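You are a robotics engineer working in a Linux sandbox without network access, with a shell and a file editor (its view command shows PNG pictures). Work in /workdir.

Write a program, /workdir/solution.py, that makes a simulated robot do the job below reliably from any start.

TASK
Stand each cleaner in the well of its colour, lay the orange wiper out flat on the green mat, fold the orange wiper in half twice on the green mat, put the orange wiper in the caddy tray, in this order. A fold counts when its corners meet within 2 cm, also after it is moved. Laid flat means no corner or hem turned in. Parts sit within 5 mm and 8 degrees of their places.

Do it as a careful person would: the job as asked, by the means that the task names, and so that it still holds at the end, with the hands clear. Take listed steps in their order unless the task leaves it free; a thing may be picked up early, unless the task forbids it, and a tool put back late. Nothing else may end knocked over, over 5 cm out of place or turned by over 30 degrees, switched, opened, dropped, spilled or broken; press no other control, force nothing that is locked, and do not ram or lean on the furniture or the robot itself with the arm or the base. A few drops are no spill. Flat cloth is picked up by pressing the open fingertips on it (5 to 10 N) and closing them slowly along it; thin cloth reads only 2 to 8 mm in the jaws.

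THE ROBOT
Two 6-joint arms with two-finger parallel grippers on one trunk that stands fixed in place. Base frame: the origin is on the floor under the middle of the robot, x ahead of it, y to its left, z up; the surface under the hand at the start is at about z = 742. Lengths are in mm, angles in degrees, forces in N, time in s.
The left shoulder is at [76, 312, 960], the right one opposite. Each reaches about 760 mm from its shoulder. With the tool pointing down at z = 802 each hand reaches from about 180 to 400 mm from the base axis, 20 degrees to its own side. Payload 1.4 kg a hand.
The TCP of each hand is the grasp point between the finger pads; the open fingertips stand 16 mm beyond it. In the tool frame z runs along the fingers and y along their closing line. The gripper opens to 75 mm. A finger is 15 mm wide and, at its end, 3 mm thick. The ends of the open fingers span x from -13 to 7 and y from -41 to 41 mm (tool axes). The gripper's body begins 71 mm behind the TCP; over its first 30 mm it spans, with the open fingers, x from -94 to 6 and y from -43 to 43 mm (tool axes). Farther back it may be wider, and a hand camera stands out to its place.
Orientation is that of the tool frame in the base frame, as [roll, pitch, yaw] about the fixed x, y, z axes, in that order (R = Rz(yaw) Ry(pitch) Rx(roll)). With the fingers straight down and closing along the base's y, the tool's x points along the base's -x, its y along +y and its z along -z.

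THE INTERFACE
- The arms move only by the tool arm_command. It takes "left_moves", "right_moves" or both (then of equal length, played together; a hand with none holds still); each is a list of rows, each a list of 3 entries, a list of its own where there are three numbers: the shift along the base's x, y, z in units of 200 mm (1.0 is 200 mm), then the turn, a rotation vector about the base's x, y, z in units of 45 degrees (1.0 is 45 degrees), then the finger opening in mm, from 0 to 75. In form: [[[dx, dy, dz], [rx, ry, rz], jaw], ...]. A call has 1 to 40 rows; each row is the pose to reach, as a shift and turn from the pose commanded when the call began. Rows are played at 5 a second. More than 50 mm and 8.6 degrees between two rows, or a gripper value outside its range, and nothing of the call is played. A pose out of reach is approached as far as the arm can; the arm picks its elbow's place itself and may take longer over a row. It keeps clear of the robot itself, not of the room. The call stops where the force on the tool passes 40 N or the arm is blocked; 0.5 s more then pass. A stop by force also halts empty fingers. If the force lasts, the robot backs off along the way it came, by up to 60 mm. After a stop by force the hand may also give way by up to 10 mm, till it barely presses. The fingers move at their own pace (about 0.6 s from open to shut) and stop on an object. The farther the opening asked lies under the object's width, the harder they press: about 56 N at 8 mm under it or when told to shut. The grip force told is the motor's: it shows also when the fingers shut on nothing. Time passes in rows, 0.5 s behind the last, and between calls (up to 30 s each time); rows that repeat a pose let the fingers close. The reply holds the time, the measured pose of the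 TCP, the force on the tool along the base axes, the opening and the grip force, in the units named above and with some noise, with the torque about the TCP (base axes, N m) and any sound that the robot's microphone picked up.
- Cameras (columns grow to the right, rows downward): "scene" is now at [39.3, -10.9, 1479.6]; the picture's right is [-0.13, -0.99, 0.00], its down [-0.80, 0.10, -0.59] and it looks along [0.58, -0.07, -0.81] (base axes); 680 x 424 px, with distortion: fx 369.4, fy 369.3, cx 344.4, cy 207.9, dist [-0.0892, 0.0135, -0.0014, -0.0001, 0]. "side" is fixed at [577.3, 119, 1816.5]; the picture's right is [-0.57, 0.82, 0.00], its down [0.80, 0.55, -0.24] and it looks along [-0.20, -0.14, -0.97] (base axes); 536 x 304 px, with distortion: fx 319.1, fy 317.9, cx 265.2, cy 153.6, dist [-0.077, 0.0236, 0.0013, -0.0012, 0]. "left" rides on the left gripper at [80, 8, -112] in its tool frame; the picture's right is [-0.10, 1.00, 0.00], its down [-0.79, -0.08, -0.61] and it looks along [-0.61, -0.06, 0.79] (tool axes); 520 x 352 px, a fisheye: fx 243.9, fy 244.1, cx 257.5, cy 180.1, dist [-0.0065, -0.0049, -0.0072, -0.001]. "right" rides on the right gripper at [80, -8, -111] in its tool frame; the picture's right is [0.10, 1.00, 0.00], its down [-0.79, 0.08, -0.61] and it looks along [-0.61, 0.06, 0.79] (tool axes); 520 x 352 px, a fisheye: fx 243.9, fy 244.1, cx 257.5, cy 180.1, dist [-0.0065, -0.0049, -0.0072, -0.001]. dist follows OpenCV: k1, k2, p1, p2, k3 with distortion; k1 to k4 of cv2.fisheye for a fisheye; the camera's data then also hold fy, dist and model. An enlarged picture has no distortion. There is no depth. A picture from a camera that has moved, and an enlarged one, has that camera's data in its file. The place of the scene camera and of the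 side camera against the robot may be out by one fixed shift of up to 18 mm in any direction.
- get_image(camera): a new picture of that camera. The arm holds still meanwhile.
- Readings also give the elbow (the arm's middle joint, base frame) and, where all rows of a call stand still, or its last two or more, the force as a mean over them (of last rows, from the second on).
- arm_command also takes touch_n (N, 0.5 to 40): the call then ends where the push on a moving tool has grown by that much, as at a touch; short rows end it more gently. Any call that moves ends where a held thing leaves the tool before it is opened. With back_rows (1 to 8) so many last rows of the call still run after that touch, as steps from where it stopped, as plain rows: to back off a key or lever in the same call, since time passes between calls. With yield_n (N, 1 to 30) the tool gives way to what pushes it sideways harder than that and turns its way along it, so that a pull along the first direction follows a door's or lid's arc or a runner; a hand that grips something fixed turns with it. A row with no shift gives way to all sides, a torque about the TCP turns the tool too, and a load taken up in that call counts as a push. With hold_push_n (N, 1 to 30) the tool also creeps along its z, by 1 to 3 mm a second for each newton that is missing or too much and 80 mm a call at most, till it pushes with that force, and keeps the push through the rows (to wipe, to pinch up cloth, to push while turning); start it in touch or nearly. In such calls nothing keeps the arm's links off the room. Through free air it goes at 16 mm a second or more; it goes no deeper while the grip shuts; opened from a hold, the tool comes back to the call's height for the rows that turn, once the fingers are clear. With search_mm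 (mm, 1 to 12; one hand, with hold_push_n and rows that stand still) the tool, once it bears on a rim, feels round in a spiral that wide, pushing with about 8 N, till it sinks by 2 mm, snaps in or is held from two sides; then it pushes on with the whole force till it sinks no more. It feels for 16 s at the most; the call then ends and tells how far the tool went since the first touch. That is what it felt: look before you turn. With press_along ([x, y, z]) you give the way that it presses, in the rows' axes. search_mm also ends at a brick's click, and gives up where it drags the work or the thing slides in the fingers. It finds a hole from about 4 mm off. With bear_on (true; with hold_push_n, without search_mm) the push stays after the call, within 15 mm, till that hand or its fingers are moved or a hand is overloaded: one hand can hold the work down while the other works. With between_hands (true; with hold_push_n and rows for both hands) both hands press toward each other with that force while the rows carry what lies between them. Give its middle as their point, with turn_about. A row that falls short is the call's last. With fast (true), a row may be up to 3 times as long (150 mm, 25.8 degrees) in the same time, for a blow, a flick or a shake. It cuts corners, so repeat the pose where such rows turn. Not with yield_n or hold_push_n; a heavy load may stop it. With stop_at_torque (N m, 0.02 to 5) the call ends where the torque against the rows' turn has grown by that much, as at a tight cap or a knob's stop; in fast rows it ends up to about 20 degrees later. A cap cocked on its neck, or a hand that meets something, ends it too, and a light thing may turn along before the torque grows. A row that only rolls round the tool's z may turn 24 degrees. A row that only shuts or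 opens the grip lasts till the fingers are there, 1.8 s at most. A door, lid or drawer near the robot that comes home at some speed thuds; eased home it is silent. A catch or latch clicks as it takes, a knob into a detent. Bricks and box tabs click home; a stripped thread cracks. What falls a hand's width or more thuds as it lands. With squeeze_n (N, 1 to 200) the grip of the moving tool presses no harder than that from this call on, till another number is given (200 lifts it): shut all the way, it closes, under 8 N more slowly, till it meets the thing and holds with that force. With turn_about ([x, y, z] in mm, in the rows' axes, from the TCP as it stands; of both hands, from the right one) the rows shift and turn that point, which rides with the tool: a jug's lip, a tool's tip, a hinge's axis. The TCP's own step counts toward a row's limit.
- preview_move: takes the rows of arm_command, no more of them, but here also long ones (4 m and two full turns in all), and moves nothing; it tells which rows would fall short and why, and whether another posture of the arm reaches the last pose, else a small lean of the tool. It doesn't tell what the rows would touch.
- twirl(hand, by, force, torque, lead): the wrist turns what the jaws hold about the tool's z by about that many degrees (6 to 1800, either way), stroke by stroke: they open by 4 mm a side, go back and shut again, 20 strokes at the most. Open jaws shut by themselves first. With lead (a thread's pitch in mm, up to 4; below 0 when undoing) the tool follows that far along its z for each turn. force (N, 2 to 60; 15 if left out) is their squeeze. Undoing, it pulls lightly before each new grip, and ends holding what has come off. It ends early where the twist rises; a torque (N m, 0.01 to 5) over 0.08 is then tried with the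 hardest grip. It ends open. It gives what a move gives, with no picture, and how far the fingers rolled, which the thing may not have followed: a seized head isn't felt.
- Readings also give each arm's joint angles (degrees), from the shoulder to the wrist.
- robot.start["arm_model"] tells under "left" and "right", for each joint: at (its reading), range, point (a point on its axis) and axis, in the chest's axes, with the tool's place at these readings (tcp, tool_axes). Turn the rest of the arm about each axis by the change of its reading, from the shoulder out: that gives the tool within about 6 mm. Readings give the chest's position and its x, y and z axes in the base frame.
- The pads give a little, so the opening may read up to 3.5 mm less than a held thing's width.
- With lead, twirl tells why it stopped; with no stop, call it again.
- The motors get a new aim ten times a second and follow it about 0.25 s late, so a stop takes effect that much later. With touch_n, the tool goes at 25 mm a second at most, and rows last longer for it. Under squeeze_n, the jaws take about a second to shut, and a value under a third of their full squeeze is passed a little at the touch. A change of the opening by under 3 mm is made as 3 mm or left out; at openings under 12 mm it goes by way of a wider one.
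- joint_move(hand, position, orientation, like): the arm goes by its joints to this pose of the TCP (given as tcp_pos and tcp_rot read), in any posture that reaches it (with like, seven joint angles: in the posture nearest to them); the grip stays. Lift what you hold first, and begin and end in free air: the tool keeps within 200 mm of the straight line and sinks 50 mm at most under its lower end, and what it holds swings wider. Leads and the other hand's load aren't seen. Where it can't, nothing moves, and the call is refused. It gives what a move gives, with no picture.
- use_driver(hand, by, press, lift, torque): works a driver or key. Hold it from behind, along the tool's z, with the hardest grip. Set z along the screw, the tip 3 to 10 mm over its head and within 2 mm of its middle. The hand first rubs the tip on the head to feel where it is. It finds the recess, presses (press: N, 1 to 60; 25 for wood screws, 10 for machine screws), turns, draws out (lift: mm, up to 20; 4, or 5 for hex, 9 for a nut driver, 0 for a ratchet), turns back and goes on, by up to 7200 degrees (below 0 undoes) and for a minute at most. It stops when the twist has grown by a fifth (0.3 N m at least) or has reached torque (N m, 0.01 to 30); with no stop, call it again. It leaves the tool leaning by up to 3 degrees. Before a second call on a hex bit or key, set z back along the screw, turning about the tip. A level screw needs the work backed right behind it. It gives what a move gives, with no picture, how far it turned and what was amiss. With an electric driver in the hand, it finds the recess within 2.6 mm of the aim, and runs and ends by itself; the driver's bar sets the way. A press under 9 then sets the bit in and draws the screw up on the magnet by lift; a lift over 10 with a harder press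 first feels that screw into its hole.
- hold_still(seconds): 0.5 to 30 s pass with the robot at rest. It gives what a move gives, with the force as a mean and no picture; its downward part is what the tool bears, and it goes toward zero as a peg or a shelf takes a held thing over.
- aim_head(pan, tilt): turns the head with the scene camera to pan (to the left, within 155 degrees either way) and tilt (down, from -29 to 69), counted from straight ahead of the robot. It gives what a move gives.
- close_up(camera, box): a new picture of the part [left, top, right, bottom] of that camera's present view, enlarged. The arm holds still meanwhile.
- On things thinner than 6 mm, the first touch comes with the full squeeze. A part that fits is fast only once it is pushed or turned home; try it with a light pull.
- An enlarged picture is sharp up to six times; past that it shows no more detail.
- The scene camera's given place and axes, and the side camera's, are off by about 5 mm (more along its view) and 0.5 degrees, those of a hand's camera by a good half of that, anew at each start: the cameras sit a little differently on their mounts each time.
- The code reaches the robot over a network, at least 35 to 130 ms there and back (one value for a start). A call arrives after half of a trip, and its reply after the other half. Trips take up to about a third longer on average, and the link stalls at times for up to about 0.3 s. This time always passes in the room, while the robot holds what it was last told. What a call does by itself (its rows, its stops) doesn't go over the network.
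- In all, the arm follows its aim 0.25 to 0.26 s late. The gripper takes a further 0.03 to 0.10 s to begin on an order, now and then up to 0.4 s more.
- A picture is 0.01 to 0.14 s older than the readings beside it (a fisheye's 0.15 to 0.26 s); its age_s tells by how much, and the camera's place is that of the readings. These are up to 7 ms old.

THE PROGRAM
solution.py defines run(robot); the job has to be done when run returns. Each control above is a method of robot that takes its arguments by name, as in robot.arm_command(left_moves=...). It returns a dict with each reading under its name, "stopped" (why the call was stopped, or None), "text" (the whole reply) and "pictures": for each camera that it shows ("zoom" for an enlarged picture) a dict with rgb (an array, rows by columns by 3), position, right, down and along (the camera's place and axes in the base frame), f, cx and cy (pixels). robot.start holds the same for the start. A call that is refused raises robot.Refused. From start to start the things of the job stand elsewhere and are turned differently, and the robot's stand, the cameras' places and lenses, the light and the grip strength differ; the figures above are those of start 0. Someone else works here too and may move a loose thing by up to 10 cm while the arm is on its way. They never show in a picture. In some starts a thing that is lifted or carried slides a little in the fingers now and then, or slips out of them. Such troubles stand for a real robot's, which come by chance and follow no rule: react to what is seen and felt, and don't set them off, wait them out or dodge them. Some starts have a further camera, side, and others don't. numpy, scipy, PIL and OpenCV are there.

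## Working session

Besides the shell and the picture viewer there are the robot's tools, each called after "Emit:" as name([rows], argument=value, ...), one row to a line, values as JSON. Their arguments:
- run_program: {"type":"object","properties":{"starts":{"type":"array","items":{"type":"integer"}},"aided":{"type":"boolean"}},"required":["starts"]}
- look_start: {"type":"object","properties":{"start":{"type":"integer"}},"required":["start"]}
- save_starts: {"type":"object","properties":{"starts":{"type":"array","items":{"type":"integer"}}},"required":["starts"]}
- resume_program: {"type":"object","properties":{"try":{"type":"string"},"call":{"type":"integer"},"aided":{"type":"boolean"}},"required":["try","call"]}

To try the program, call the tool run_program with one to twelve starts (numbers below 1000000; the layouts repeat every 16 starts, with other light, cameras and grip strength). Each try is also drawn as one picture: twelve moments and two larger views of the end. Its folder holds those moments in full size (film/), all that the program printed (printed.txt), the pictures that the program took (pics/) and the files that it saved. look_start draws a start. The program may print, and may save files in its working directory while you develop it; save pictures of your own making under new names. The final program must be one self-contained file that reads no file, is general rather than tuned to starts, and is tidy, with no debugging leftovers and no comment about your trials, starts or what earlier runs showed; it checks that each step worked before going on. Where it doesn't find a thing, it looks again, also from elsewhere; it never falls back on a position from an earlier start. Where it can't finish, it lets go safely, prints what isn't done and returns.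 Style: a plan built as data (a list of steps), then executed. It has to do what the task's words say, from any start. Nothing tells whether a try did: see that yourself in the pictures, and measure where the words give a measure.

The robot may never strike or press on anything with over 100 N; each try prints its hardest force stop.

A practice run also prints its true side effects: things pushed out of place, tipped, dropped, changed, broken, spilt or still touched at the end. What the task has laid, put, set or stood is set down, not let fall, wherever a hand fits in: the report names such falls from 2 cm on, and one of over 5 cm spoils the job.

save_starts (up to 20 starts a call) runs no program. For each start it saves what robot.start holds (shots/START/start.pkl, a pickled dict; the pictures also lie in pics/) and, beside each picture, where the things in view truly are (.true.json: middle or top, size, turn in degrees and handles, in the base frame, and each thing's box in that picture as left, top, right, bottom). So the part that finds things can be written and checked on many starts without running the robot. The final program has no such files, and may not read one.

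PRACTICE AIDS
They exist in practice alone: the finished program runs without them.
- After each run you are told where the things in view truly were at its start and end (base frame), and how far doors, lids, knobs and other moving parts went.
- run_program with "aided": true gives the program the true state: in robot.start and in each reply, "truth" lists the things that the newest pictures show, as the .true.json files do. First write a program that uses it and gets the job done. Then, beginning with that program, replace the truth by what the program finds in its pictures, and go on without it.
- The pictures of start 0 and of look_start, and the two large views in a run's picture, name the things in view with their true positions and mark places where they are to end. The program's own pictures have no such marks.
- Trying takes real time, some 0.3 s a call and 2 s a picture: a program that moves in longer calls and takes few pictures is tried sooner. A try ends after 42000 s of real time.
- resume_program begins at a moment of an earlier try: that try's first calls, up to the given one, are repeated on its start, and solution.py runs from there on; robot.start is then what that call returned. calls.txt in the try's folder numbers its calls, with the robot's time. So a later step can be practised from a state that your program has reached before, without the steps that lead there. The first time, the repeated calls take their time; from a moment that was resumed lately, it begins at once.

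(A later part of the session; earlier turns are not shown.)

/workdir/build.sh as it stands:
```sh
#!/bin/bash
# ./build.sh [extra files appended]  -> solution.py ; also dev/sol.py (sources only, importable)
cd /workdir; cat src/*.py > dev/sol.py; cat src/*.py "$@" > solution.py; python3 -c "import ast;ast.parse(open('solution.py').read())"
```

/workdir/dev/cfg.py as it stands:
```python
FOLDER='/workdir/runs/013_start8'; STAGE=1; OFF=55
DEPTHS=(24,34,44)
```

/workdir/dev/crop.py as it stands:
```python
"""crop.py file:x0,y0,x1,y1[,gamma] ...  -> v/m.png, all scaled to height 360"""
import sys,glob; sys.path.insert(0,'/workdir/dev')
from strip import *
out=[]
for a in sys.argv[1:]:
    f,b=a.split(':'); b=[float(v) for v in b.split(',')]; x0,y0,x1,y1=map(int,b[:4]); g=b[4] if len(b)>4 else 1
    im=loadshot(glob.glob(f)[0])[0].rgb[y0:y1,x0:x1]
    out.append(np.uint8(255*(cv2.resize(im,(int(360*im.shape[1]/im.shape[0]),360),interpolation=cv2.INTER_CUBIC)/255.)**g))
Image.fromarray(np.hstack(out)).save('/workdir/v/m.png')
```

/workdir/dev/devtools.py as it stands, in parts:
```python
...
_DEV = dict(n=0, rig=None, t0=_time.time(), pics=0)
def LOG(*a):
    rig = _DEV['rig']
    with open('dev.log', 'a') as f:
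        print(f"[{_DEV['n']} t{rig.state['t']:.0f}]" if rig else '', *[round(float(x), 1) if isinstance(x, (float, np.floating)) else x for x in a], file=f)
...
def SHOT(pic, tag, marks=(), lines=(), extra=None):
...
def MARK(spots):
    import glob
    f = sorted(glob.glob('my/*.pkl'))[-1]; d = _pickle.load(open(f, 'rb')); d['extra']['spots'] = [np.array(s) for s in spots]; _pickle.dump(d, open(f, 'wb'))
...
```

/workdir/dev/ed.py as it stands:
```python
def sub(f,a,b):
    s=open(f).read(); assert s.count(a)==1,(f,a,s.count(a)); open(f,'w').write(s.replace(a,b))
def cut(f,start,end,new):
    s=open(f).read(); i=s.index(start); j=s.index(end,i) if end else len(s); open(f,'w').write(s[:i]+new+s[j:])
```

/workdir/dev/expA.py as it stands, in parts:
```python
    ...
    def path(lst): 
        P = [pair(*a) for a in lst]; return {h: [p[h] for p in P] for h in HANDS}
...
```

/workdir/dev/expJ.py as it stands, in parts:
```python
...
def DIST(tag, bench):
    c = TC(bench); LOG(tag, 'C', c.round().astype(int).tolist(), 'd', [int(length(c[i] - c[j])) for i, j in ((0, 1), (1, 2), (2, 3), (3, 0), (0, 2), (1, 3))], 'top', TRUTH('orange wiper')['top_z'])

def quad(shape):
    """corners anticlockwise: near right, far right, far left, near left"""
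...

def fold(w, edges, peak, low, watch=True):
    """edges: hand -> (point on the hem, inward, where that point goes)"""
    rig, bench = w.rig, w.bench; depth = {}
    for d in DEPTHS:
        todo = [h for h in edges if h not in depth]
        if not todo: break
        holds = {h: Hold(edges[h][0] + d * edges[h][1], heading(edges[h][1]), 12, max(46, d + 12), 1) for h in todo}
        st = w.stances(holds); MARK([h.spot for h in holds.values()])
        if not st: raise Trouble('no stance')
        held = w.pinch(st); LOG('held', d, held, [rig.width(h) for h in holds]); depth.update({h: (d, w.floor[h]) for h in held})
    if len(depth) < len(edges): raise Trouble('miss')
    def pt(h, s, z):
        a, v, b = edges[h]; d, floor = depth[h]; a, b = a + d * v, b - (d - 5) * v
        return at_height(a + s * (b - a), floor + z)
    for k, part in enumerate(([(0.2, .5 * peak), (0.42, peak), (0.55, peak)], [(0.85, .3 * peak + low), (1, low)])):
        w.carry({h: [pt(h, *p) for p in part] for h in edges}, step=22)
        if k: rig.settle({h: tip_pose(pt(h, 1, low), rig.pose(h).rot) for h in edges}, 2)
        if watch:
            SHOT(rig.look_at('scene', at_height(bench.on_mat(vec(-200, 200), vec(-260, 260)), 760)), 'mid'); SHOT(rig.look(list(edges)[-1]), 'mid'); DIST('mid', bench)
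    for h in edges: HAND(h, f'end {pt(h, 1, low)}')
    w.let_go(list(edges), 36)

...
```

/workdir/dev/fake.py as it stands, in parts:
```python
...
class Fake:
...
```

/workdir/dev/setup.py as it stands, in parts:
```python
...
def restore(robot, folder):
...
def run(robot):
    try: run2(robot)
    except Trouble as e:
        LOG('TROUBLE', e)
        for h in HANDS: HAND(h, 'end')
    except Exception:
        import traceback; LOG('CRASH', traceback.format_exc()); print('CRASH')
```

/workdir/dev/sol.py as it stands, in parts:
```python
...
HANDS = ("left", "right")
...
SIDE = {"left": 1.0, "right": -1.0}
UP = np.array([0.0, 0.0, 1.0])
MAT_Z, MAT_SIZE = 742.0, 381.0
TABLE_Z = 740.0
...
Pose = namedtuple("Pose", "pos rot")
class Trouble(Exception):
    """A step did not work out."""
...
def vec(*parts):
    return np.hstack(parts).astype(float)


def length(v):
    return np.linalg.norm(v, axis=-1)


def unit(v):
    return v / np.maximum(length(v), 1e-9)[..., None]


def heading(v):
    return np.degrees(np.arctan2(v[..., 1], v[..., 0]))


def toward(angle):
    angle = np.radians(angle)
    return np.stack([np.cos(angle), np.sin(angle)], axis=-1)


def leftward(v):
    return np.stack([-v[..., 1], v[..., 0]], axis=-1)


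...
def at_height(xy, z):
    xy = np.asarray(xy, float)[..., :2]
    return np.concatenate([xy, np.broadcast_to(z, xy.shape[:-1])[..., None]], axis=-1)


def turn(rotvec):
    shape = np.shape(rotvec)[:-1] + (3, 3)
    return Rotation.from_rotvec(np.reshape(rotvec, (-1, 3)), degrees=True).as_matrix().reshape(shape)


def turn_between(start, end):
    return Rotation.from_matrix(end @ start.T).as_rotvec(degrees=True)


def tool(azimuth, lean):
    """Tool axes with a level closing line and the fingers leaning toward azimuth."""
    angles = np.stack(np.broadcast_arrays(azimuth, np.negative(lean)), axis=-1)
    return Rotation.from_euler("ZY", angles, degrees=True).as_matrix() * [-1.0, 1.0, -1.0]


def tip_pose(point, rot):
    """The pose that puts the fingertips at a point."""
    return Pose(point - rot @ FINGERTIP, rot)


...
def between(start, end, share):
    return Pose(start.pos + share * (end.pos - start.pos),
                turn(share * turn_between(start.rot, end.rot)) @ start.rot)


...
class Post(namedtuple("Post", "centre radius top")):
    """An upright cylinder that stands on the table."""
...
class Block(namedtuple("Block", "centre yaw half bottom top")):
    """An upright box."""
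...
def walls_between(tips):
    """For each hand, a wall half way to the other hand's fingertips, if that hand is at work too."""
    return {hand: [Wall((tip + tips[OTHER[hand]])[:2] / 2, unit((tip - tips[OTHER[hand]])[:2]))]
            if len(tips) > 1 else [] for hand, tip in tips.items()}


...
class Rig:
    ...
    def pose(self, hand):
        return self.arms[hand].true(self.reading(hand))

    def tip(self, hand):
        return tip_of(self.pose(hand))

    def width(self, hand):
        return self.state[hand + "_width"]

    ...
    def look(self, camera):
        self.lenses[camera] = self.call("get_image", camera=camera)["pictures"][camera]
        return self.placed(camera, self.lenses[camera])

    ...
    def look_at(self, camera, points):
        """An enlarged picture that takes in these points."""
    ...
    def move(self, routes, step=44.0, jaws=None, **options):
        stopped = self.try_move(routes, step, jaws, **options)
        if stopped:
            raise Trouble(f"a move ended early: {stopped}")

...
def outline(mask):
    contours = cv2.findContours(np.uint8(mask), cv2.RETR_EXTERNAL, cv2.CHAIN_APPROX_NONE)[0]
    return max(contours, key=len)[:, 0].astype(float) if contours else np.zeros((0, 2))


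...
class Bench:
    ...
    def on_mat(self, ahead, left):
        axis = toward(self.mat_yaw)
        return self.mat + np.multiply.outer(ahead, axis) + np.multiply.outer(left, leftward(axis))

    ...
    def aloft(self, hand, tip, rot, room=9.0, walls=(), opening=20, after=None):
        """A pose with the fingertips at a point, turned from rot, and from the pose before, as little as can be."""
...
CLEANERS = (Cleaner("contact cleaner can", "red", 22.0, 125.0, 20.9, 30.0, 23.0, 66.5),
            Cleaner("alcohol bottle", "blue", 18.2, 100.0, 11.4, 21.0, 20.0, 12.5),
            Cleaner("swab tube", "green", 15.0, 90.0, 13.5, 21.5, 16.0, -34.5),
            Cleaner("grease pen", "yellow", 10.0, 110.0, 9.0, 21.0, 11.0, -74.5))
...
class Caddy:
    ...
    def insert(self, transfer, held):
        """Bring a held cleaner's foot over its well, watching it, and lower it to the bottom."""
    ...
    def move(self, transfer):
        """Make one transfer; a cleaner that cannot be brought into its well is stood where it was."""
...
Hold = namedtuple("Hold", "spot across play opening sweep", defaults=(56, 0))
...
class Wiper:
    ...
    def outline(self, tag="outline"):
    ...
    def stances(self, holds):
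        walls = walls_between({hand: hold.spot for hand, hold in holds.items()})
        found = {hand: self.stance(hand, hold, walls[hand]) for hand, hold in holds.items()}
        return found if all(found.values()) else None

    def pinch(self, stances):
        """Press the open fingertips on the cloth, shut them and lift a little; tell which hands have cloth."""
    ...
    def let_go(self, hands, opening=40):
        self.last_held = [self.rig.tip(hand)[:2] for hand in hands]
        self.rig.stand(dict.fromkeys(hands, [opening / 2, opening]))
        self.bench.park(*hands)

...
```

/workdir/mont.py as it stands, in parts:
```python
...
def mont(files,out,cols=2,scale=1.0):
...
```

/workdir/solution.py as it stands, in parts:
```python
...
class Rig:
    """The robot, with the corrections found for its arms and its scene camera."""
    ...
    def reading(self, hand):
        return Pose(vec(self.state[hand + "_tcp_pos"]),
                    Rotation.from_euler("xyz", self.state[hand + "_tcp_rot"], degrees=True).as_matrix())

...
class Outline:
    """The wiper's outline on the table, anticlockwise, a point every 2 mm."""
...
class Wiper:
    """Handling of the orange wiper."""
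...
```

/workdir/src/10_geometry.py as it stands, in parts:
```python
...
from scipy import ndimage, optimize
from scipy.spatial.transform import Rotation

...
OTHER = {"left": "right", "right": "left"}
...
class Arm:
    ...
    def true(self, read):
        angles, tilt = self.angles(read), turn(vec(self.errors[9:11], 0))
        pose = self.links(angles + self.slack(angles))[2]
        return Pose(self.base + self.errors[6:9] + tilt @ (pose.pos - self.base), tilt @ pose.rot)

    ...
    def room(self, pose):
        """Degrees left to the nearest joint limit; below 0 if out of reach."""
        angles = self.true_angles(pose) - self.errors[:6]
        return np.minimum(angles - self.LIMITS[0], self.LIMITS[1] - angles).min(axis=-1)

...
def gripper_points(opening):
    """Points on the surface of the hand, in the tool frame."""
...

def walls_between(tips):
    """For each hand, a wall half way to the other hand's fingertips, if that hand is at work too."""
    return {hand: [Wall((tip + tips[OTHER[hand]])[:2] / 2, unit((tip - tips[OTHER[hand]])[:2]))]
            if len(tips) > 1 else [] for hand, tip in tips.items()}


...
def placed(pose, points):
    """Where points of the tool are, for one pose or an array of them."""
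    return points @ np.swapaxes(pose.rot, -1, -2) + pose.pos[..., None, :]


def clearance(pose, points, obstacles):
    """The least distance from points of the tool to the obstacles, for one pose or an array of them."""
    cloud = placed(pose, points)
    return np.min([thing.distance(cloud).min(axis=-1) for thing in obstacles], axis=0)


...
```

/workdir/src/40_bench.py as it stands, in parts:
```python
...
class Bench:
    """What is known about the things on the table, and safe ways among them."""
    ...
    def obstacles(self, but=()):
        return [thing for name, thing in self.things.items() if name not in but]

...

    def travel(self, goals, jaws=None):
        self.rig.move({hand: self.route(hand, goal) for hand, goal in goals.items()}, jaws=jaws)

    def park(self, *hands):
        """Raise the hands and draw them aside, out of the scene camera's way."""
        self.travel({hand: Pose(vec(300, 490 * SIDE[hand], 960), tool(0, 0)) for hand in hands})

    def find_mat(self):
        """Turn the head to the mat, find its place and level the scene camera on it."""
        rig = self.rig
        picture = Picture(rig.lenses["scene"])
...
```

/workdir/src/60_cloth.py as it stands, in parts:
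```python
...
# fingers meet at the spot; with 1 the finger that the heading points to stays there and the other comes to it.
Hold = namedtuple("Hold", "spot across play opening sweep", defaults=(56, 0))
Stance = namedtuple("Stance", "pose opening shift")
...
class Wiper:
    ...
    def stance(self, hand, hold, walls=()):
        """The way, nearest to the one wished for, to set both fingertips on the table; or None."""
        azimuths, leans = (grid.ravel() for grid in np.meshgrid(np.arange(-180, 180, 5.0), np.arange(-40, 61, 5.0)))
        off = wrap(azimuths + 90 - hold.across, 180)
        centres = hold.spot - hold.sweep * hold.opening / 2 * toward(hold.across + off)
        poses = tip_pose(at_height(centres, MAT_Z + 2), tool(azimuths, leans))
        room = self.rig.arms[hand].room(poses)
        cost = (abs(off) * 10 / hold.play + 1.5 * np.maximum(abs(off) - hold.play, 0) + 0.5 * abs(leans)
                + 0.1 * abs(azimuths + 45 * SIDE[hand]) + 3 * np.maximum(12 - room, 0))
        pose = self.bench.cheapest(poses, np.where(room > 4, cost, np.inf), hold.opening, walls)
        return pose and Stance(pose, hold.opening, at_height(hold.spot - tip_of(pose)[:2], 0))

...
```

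View /workdir/v/m.png

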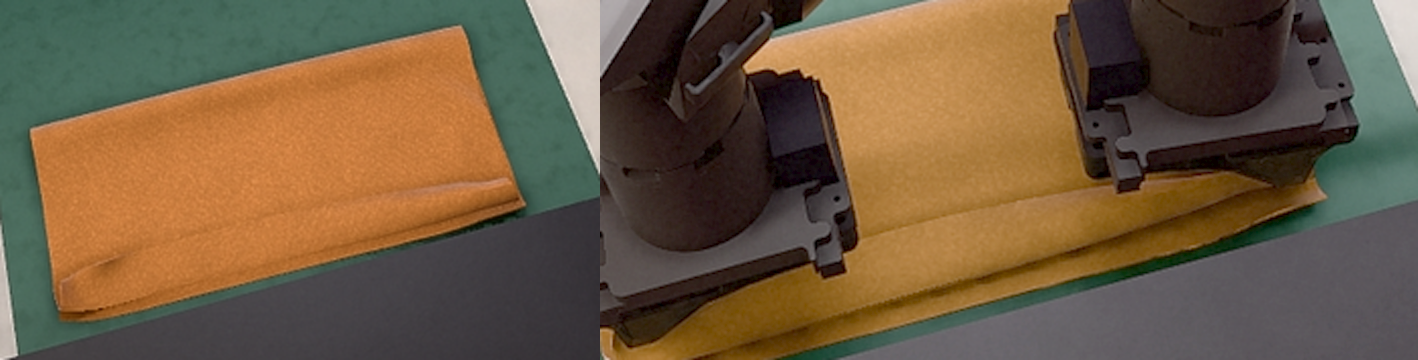

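```bash
cd /workdir
python - <<'EOF'
s=open('/workdir/dev/expJ.py').read()
open('/workdir/dev/expK.py','w').write(s[:s.index('def fold(w')]+'''
def lead(w, legs, step=30):
    """legs: list of {hand: (tip, wished rot)}"""
    rig = w.rig; routes = {h: [] for h in legs[0]}
    last = {h: Pose(rig.tip(h), rig.pose(h).rot) for h in routes}
    for leg in legs:
        leg = {h: Pose(*p) for h, p in leg.items()}
        count = 1 + int(max(max(length(leg[h].pos - last[h].pos) / 70, length(turn_between(last[h].rot, leg[h].rot)) / 20) for h in leg))
        for share in np.arange(1, count + 1) / count:
            now = {h: between(last[h], leg[h], share) for h in leg}
            for h, walls in walls_between({h: p.pos for h, p in now.items()}).items():
                routes[h].append(w.bench.aloft(h, now[h].pos, now[h].rot, walls=walls, opening=4, after=(routes[h] or [rig.pose(h)])[-1]))
        last = leg
    rig.move(routes, step)

def peek(w, hand, tag='mid'):
    rig, bench = w.rig, w.bench
    SHOT(rig.look_at('scene', at_height(bench.on_mat(vec(-200, 200), vec(-260, 260)), 760)), tag); SHOT(rig.look(hand), tag); DIST(tag, bench)

def double(w, holds, ends, way, swivel=0, tilt=35, low=14):
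    rig, bench = w.rig, w.bench
    st = w.stances(holds); MARK([h.spot for h in holds.values()])
    if not st: raise Trouble('no stance')
    held = w.pinch(st); LOG('held', held, [rig.width(h) for h in holds])
    if len(held) < len(holds): raise Trouble('miss')
    rots = {h: rig.pose(h).rot for h in holds}; first = list(holds)[-1]
    lead(w, [{h: (at_height(holds[h].spot, MAT_Z + 165), rots[h]) for h in holds}], 22)
    peek(w, first, 'hang')
    def leg(back, z, t): return {h: (at_height(ends[h] - back * way, MAT_Z + z), turn(vec(t * leftward(way), 0)) @ turn(swivel * UP) @ rots[h]) for h in holds}
    lead(w, [leg(215, 150, 0)])
    lead(w, [leg(150, 108, 0.2 * tilt), leg(100, 66, .6 * tilt)], 24); peek(w, first)
    lead(w, [leg(40, low + 8, tilt), leg(0, low, tilt)], 20); peek(w, first, 'end')
    w.let_go(list(holds), 30)

def run2(robot):
    rig, bench, w = restore(robot, FOLDER)
    for name, (ahead, left, half, top) in bench.NEIGHBOURS.items(): bench.things[name] = Block(bench.on_mat(ahead, left), 0, half, TABLE_Z, top)
    for c in CLEANERS: bench.things['seat ' + c.name] = Post(bench.on_mat(64, 327 + c.seat), c.radius, 744 + c.height)
    if STAGE <= 1:
        q = quad(w.outline('flat')); LOG('quad', q.round().tolist()); DIST('flat', bench)
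        a, b = (q[0] + q[1]) / 2, (q[2] + q[3]) / 2; u = unit(b - a); half = length(b - a) / 2 - 10
        double(w, {'left': Hold(b - 10 * u, heading(u) + 90, 8, 52), 'right': Hold(a + 10 * u, heading(u) + 90, 8, 52)},
               {h: bench.on_mat(-70, SIDE[h] * half) for h in HANDS}, vec(-1, 0))
    if STAGE <= 2:
        q = quad(w.outline('half')); LOG('quad', q.round().tolist()); DIST('half', bench)
        a, b = (q[0] + q[1]) / 2, (q[2] + q[3]) / 2
        double(w, {'right': Hold((a + b) / 2, heading(b - a), 8, 56)}, {'right': bench.on_mat(-20, 120)}, vec(0, 1))
    q = quad(w.outline('quarter')); LOG('quad', q.round().tolist()); DIST('quarter', bench)
''')
EOF
cat > dev/last.sh <<'EOF'
#!/bin/bash
cd /workdir; R=$(ls -d runs/* | tail -1); echo $R; cut -c1-170 $R/dev.log | grep -v " up \| corners"; rm -f v/m.png; python mont.py v/m.png ${1:-4} ${2:-0.6} $R/my/*.jpg
EOF
chmod +x dev/last.sh; ./build.sh dev/devtools.py dev/setup.py dev/expK.py dev/cfg.py
```

```text
(no output)
```

Emit:
resume_program(try="013_start8", call=137, aided=true)

```text
start 8: the program ran to its end; ended at 344 s after 41 calls; force stops 0; side effects: none; picture: runs/021_start8/film.png
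truly, at the start (base frame, mm): contact cleaner can middle [688.0, 130.0, 802.0], turned 134.0 degrees; alcohol bottle middle [607.0, 212.0, 790.0], turned -26.0 degrees; swab tube middle [502.0, 162.0, 785.0], turned -116.0 degrees; grease pen middle [617.0, 310.0, 795.0], turned -88.0 degrees; orange wiper middle [334.0, -63.0, 764.0], its own corners [[382.0, 26.0, 750.0], [389.0, -71.0, 743.0], [308.0, -124.0, 743.0], [319.0, 15.0, 789.0]], 21% lying open; green mat top [360.0, -95.0, 742.0], turned 90.0 degrees; caddy tray top [294.0, 230.0, 744.0], turned 90.0 degrees; cleaning caddy middle [325.0, 230.0, 759.0], turned -90.0 degrees; black plug middle [422.0, 407.0, 746.0], turned -90.0 degrees; black lead middle [294.0, 431.0, 743.0]; black plug middle [422.0, 455.0, 746.0], turned -90.0 degrees; blue plug middle [422.0, 509.0, 746.0], turned -90.0 degrees; blue lead middle [294.0, 533.0, 743.0]; blue plug middle [422.0, 557.0, 746.0], turned -90.0 degrees; brown plug middle [422.0, 611.0, 746.0], turned -90.0 degrees; brown lead middle [294.0, 635.0, 743.0]
truly, at the end (base frame, mm): contact cleaner can middle [688.0, 130.0, 802.0], turned 134.0 degrees; alcohol bottle middle [607.0, 212.0, 790.0], turned -26.0 degrees; swab tube middle [502.0, 162.0, 785.0], turned -116.0 degrees; grease pen middle [617.0, 310.0, 795.0], turned -88.0 degrees; orange wiper middle [347.0, -68.0, 754.0], its own corners [[428.0, -100.0, 765.0], [418.0, -109.0, 756.0], [327.0, -42.0, 746.0], [312.0, -194.0, 743.0]], 32% lying open; green mat top [360.0, -95.0, 742.0], turned 90.0 degrees; caddy tray top [294.0, 230.0, 744.0], turned 90.0 degrees; blue work t-shirt middle [374.0, -616.0, 786.0], its own corners (two of the hem, then the upper outer ends) [[472.0, -659.0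, 742.0], [440.0, -640.0, 741.0], [471.0, -576.0, 770.0], [470.0, -590.0, 744.0]], the middle of its top edge [315.0, -595.0, 819.0], 12% lying open; black lead middle [294.0, 431.0, 743.0]; blue lead middle [294.0, 533.0, 743.0]; black plug middle [422.0, 455.0, 746.0], turned -90.0 degrees; blue plug middle [422.0, 509.0, 746.0], turned -90.0 degrees; black plug middle [422.0, 407.0, 746.0], turned -90.0 degrees; blue plug middle [422.0, 557.0, 746.0], turned -90.0 degrees; brown lead middle [294.0, 635.0, 743.0]; brown plug middle [422.0, 611.0, 746.0], turned -90.0 degrees
```

```bash
cd /workdir && dev/last.sh 5 0.5
```

```text
runs/021_start8
[1 t285] quad [[188.0, -218.0], [476.0, -223.0], [482.0, 64.0], [190.0, 74.0]]
[1 t285] flat C [[478, -224, 752], [485, 67, 743], [196, 77, 746], [190, -219, 756]] d [291, 289, 296, 288, 412, 411] top 756.0
[4 t292] down [335.9  58.9 744. ] left tip [335.5  58.3 743.6] az -90.2 lean -0.2 F [1.1, -1.0, 11.1] w 51.7 0.1
[4 t292] down [ 332.1 -210.7  744. ] right tip [ 332.  -211.5  745.7] az 89.9 lean -0.3 F [-1.8, 1.3, 8.5] w 52.1 0.1
[5 t294]   stop: stopped in row 3 (left hand): the held thing left the tool; the commanded pose is now the measured one
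[6 t301] shut left tip [335.6  60.1 743.7] az -90.1 lean -0.7 F [2.2, -2.3, 8.2] w 2.7 17.8
[6 t301] shut right tip [ 334.  -212.9  745.9] az 90.2 lean -1.0 F [-1.1, 0.7, 10.1] w 2.7 16.8
[7 t303] held ['left', 'right'] [2.7, 2.7]
[10 t305] hang C [[332, -218, 770], [326, 68, 774], [315, 70, 777], [304, -217, 777]] d [286, 11, 287, 28, 288, 285] top 919.0
[14 t310] mid C [[476, -222, 776], [472, 57, 743], [450, 57, 743], [461, -226, 743]] d [280, 22, 283, 36, 282, 283] top 819.0
[17 t312] end C [[415, -232, 756], [417, 61, 755], [411, 62, 754], [415, -233, 743]] d [293, 6, 295, 13, 294, 294] top 768.0
[20 t318] quad [[270.0, -233.0], [414.0, -232.0], [418.0, 60.0], [272.0, 61.0]]
[20 t318] half C [[414, -232, 757], [417, 60, 754], [411, 62, 753], [415, -233, 743]] d [292, 6, 295, 14, 294, 293] top 757.0
[23 t325] down [343.7 -85.9 744. ] right tip [343.2 -86.5 747.3] az -0.5 lean -0.1 F [-0.4, -0.2, 7.9] w 55.5 0.0
[24 t329] shut right tip [342.6 -85.4 747.3] az -0.5 lean -0.5 F [-1.4, -0.6, 6.8] w 1.9 55.7
[25 t330] held ['right'] [1.9]
[28 t332] hang C [[424, -95, 770], [416, -76, 771], [341, 34, 751], [331, -205, 743]] d [20, 134, 239, 146, 154, 157] top 916.0
[32 t336] mid C [[412, -179, 743], [409, -139, 746], [321, -35, 750], [331, -205, 743]] d [40, 136, 170, 85, 170, 102] top 818.0
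[35 t339] end C [[423, -90, 765], [413, -99, 756], [322, -32, 746], [307, -184, 743]] d [16, 113, 152, 150, 118, 136] top 783.0
[38 t344] quad [[212.0, -244.0], [422.0, -105.0], [411.0, 46.0], [324.0, 39.0]]
[38 t344] quarter C [[423, -90, 765], [413, -99, 756], [322, -32, 746], [307, -184, 743]] d [16, 113, 152, 150, 118, 136] top 782.0
```

View /workdir/v/m.png

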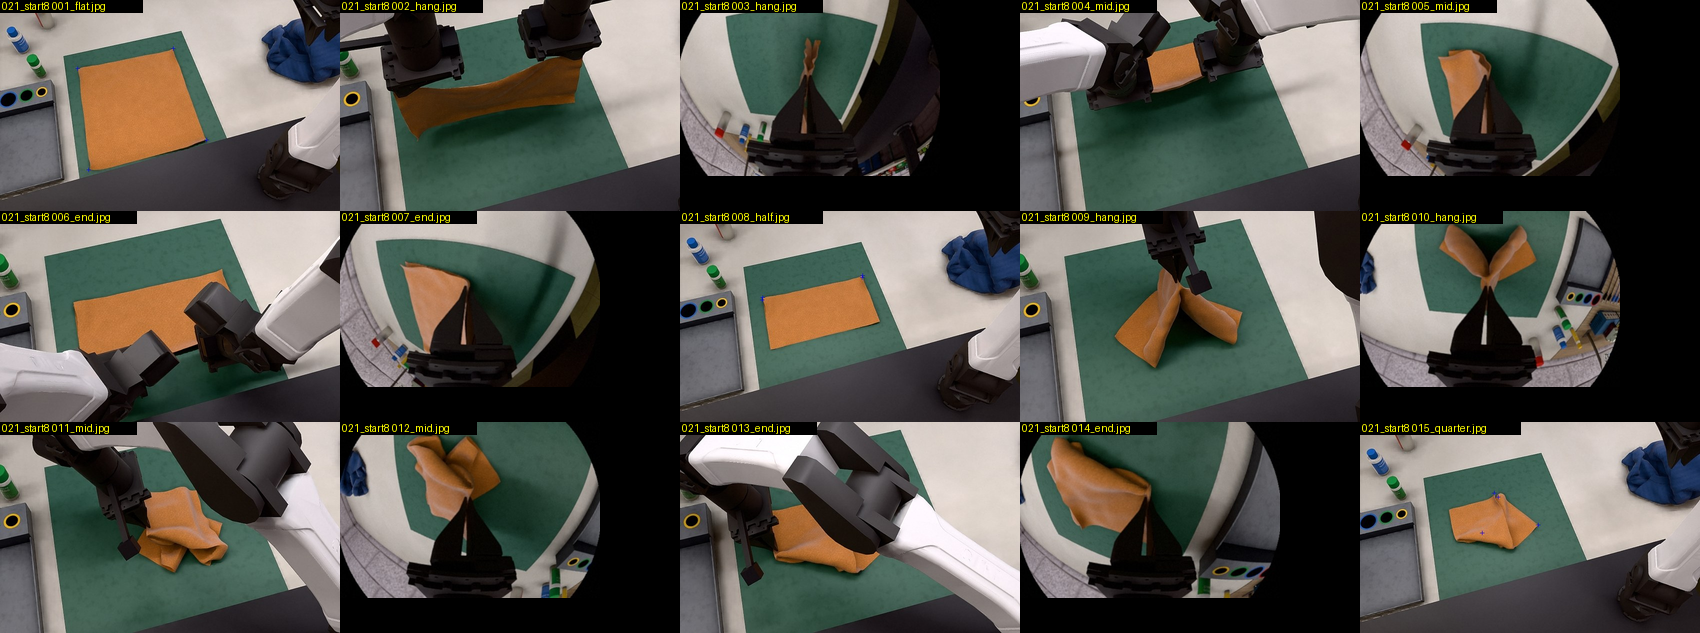

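```bash
cd /workdir
python - <<'EOF'
import sys; sys.path.insert(0,'dev')
from ed import *
f='src/60_cloth.py'
sub(f,'"spot across play opening sweep", defaults=(56, 0))','"spot across play opening sweep roll", defaults=(56, 0, 0))')
sub(f,'''        poses = tip_pose(at_height(centres, MAT_Z + 2), tool(azimuths, leans))
''','''        rolls = turn(at_height(-hold.roll * leftward(toward(hold.across + off)), 0))
        poses = tip_pose(at_height(centres, MAT_Z + 2), rolls @ tool(azimuths, leans))
''')
f='dev/expK.py'
sub(f,"def double(w, holds, ends, way, swivel=0, tilt=35, low=14):","def double(w, holds, ends, way, swivel=0, tilt=35, low=14, apart=0):")
sub(f,"    lead(w, [{h: (at_height(holds[h].spot, MAT_Z + 165)","    rots = {h: turn(vec(-apart * leftward(toward(holds[h].across)), 0)) @ rots[h] for h in holds}\n    lead(w, [{h: (at_height(holds[h].spot, MAT_Z + 165)")
cut(f,"        a, b = (q[0] + q[1]) / 2, (q[2] + q[3]) / 2\n        double(w, {'right'","    q = quad(w.outline('quarter'))","""        a, b = (q[0] + q[3]) / 2, (q[1] + q[2]) / 2; u = unit(b - a); half = (length(b - a) - 22 - DEPTH) / 2
        double(w, {'left': Hold(a + 22 * u, heading(u), 8, 40, 1, ROLL), 'right': Hold(b - DEPTH * u, heading(-u), 8, DEPTH + 16, 1, ROLL)},
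               {h: bench.on_mat(-10 - SIDE[h] * half, 130) for h in HANDS}, vec(0, 1), tilt=25, apart=8)
""")
EOF
cat > dev/cfg.py <<'EOF'
FOLDER='/workdir/runs/013_start8'; STAGE=2; DEPTH=30; ROLL=6
EOF
./build.sh dev/devtools.py dev/setup.py dev/expK.py dev/cfg.py; grep -n "" runs/021_start8/calls.txt | sed -n '1,3p;20,26p;156,163p'
```

```text
1:1 3.0 s arm_command
2:2 4.5 s aim_head
3:3 4.6 s get_image
20:20 29.2 s arm_command
21:21 29.3 s get_image
22:22 31.4 s arm_command
23:23 31.5 s get_image
24:24 33.3 s arm_command
25:25 33.4 s get_image
26:26 35.3 s arm_command
156:156 312.0 s close_up
157:157 312.1 s get_image
158:158 313.9 s arm_command
159:159 318.1 s arm_command
160:160 318.2 s close_up
161:161 321.5 s arm_command
162:162 322.5 s arm_command
163:163 324.8 s arm_command
```

Emit:
resume_program(try="021_start8", call=160, aided=true)

```text
start 8: the program ran to its end; ended at 322 s after 5 calls; force stops 0; side effects: none; picture: runs/022_start8/film.png
truly, at the start (base frame, mm): contact cleaner can middle [688.0, 130.0, 802.0], turned 134.0 degrees; alcohol bottle middle [607.0, 212.0, 790.0], turned -26.0 degrees; swab tube middle [502.0, 162.0, 785.0], turned -116.0 degrees; grease pen middle [617.0, 310.0, 795.0], turned -88.0 degrees; orange wiper middle [334.0, -63.0, 764.0], its own corners [[382.0, 26.0, 750.0], [389.0, -71.0, 743.0], [308.0, -124.0, 743.0], [319.0, 15.0, 789.0]], 21% lying open; green mat top [360.0, -95.0, 742.0], turned 90.0 degrees; caddy tray top [294.0, 230.0, 744.0], turned 90.0 degrees; cleaning caddy middle [325.0, 230.0, 759.0], turned -90.0 degrees; black plug middle [422.0, 407.0, 746.0], turned -90.0 degrees; black lead middle [294.0, 431.0, 743.0]; black plug middle [422.0, 455.0, 746.0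], turned -90.0 degrees; blue plug middle [422.0, 509.0, 746.0], turned -90.0 degrees; blue lead middle [294.0, 533.0, 743.0]; blue plug middle [422.0, 557.0, 746.0], turned -90.0 degrees; brown plug middle [422.0, 611.0, 746.0], turned -90.0 degrees; brown lead middle [294.0, 635.0, 743.0]
truly, at the end (base frame, mm): contact cleaner can middle [688.0, 130.0, 802.0], turned 134.0 degrees; alcohol bottle middle [607.0, 212.0, 790.0], turned -26.0 degrees; swab tube middle [502.0, 162.0, 785.0], turned -116.0 degrees; grease pen middle [617.0, 310.0, 795.0], turned -88.0 degrees; orange wiper middle [352.0, -95.0, 744.0], its own corners [[419.0, -242.0, 757.0], [422.0, 50.0, 754.0], [416.0, 52.0, 753.0], [420.0, -243.0, 743.0]], 52% lying open; green mat top [360.0, -95.0, 742.0], turned 90.0 degrees; caddy tray top [294.0, 230.0, 744.0], turned 90.0 degrees; cleaning caddy middle [325.0, 230.0, 759.0], turned -90.0 degrees; blue work t-shirt middle [374.0, -616.0, 786.0], its own corners (two of the hem, then the upper outer ends) [[472.0, -659.0, 742.0], [440.0, -640.0, 741.0], [471.0, -576.0, 770.0], [470.0, -590.0, 744.0]], the middle of its top edge [315.0, -595.0, 819.0], 12% lying open
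```

```bash
cd /workdir; dev/last.sh 4 0.55
```

```text
runs/022_start8
[1 t318] quad [[270.0, -233.0], [414.0, -231.0], [418.0, 60.0], [272.0, 61.0]]
[1 t318] half C [[414, -232, 757], [417, 60, 754], [411, 62, 753], [415, -233, 743]] d [292, 6, 295, 14, 294, 293] top 757.0
[2 t322]   text: right hand out of reach, approached as far as the arm can: row 14 (row 14: the arm would meet the other arm; short by 29.0 mm and 5.0 degrees)
[2 t322] TROUBLE a move ended early: the left hand fell short
[2 t322] end left tip [346.  -18.5 840.2] az -78.5 lean 0.3 F [-3.6, 4.7, -0.6] w 39.5 0.1
[2 t322] end right tip [ 431.2 -174.1  848.4] az 73.0 lean -0.5 F [-3.3, -0.6, -0.2] w 45.6 0.1
```

View /workdir/v/m.png

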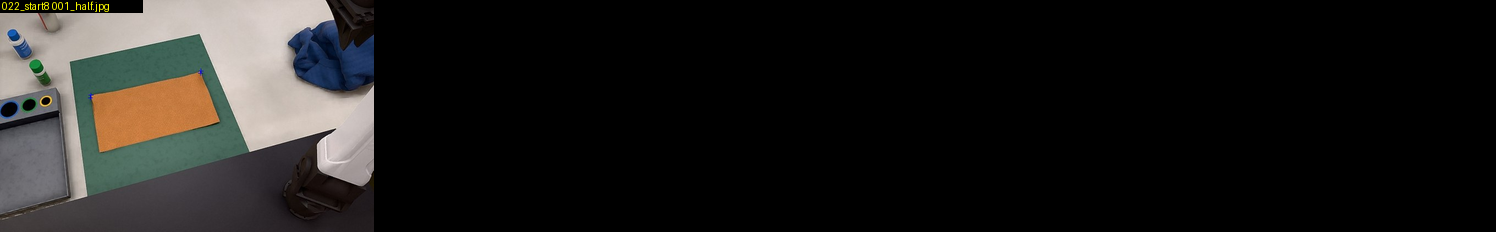

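```bash
cd /workdir && python - <<'EOF'
import sys; sys.path.insert(0,'dev')
from ed import *
f='src/10_geometry.py'
sub(f,'from scipy.spatial.transform','from scipy.spatial import KDTree\nfrom scipy.spatial.transform')
sub(f,'def walls_between(tips):','''class Cloud(KDTree):
    """A thing that is known by points on its surface."""

    def distance(self, points):
        return self.query(points, distance_upper_bound=60)[0].clip(max=60) - 8


def walls_between(tips):''')
f='src/40_bench.py'
cut(f,'    def travel(self','    def park(','''    def travel(self, goals, jaws=None):
        """Bring the hands to their goals, one after the other."""
        rig = self.rig
        for hand, goal in goals.items():
            self.things["other hand"] = Cloud(placed(rig.pose(OTHER[hand]), gripper_points(rig.jaw[OTHER[hand]])))
            route = self.route(hand, goal)
            del self.things["other hand"]
            rig.move({hand: route}, jaws=jaws)

''')
EOF
./build.sh dev/devtools.py dev/setup.py dev/expK.py dev/cfg.py; cat > /tmp/dry/k.py <<'EOF'
import sys,time; sys.path[:0]=['/workdir','/workdir/dev']
import solution as S, numpy as np, os
from fake import Fake
from solution import *
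if os.path.exists('dev.log'): os.remove('dev.log')
S.MARK=lambda *a:0; S.SHOT=lambda *a,**k:0; S.DIST=lambda *a:0; S.HAND=lambda *a:0
for st,mat in ((8,(360,-95)),(2,(410,-245)),(1,(360,-245)),(11,(360,-45)),(14,(410,-95))):
    r=Fake(st); rig=Rig(r); bench=Bench(rig); bench.mat=vec(mat); w=Wiper(bench); S._DEV['rig']=rig
    bench.things.update(caddy=Block(bench.on_mat(-35, 325), 0, (131, 100), 740, 778))
    P={h:rig.pose(h) for h in HANDS}; J={h:75 for h in HANDS}; worst=[99,99,99]
    def check(h,p,R,j):
        P[h]=rig.arms[h].true(Pose(p,R)); J[h]=j; room=rig.arms[h].room(P[h]); c=clearance(P[h],gripper_points(j),bench.obstacles())
        g=KDTree(placed(P[OTHER[h]],gripper_points(J[OTHER[h]]))).query(placed(P[h],gripper_points(j)))[0].min()
        worst[:]=np.minimum(worst,[room,c,g])
    r.check=check
    def arm_command(_f=r.arm_command,**k):
        if 'left_moves' in k and 'right_moves' in k:
            r.check=None; p0={h:rig.reading(h) for h in HANDS}; out=_f(**k); r.check=check
            for rows in zip(k['left_moves'],k['right_moves']):
                for h,(d,t,j) in zip(HANDS,rows): P[h]=rig.arms[h].true(Pose(p0[h].pos+200*vec(d),turn(45*vec(t))@p0[h].rot)); J[h]=j
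                for h,(d,t,j) in zip(HANDS,rows): check(h,p0[h].pos+200*vec(d),turn(45*vec(t))@p0[h].rot,j)
            return out
        return _f(**k)
    r.arm_command=arm_command
    S.restore=lambda *a:(rig,bench,w)
    def poly(pts):
        pts=bench.mat+np.array(pts,float); return Outline(np.vstack([np.linspace(a,b,int(length(b-a)/2),endpoint=False) for a,b in zip(pts,np.roll(pts,-1,0))]))
    def rect(x0,x1,y0,y1): return poly([(x0,y0),(x1,y0),(x1,y1),(x0,y1)])
    def ol(tag):
        print('  ',tag,round(r.s['t']),'room/clear/gap',np.round(worst)); worst[:]=[99,99,99]
        return dict(flat=rect(-148,148,-148,148),half=rect(-85,60,-148,148),quarter=rect(-85,60,5,150))[tag]
    w.outline=ol
    t=time.time(); bench.park(*HANDS); print(mat)
    try: run2(r)
    except Trouble as e: print(e)
    print('cpu',time.time()-t)
EOF
cd /tmp/dry && python k.py
```

```text
(360, -95)
   half 5 room/clear/gap [ 7. 99. 99.]
   quarter 35 room/clear/gap [ 9. 26. 18.]
cpu 1.6715660095214844
(410, -245)
   half 3 room/clear/gap [12. 94. 99.]
   quarter 34 room/clear/gap [ 5. 12. 18.]
cpu 1.6104257106781006
(360, -245)
   half 3 room/clear/gap [15. 99. 99.]
   quarter 35 room/clear/gap [ 9. 12. 18.]
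cpu 1.921297311782837
(360, -45)
   half 4 room/clear/gap [13. 99. 99.]
   quarter 35 room/clear/gap [10. 32. 18.]
cpu 1.5690724849700928
(410, -95)
   half 5 room/clear/gap [14. 99. 99.]
   quarter 36 room/clear/gap [ 9. 25. 18.]
cpu 1.3730344772338867
```

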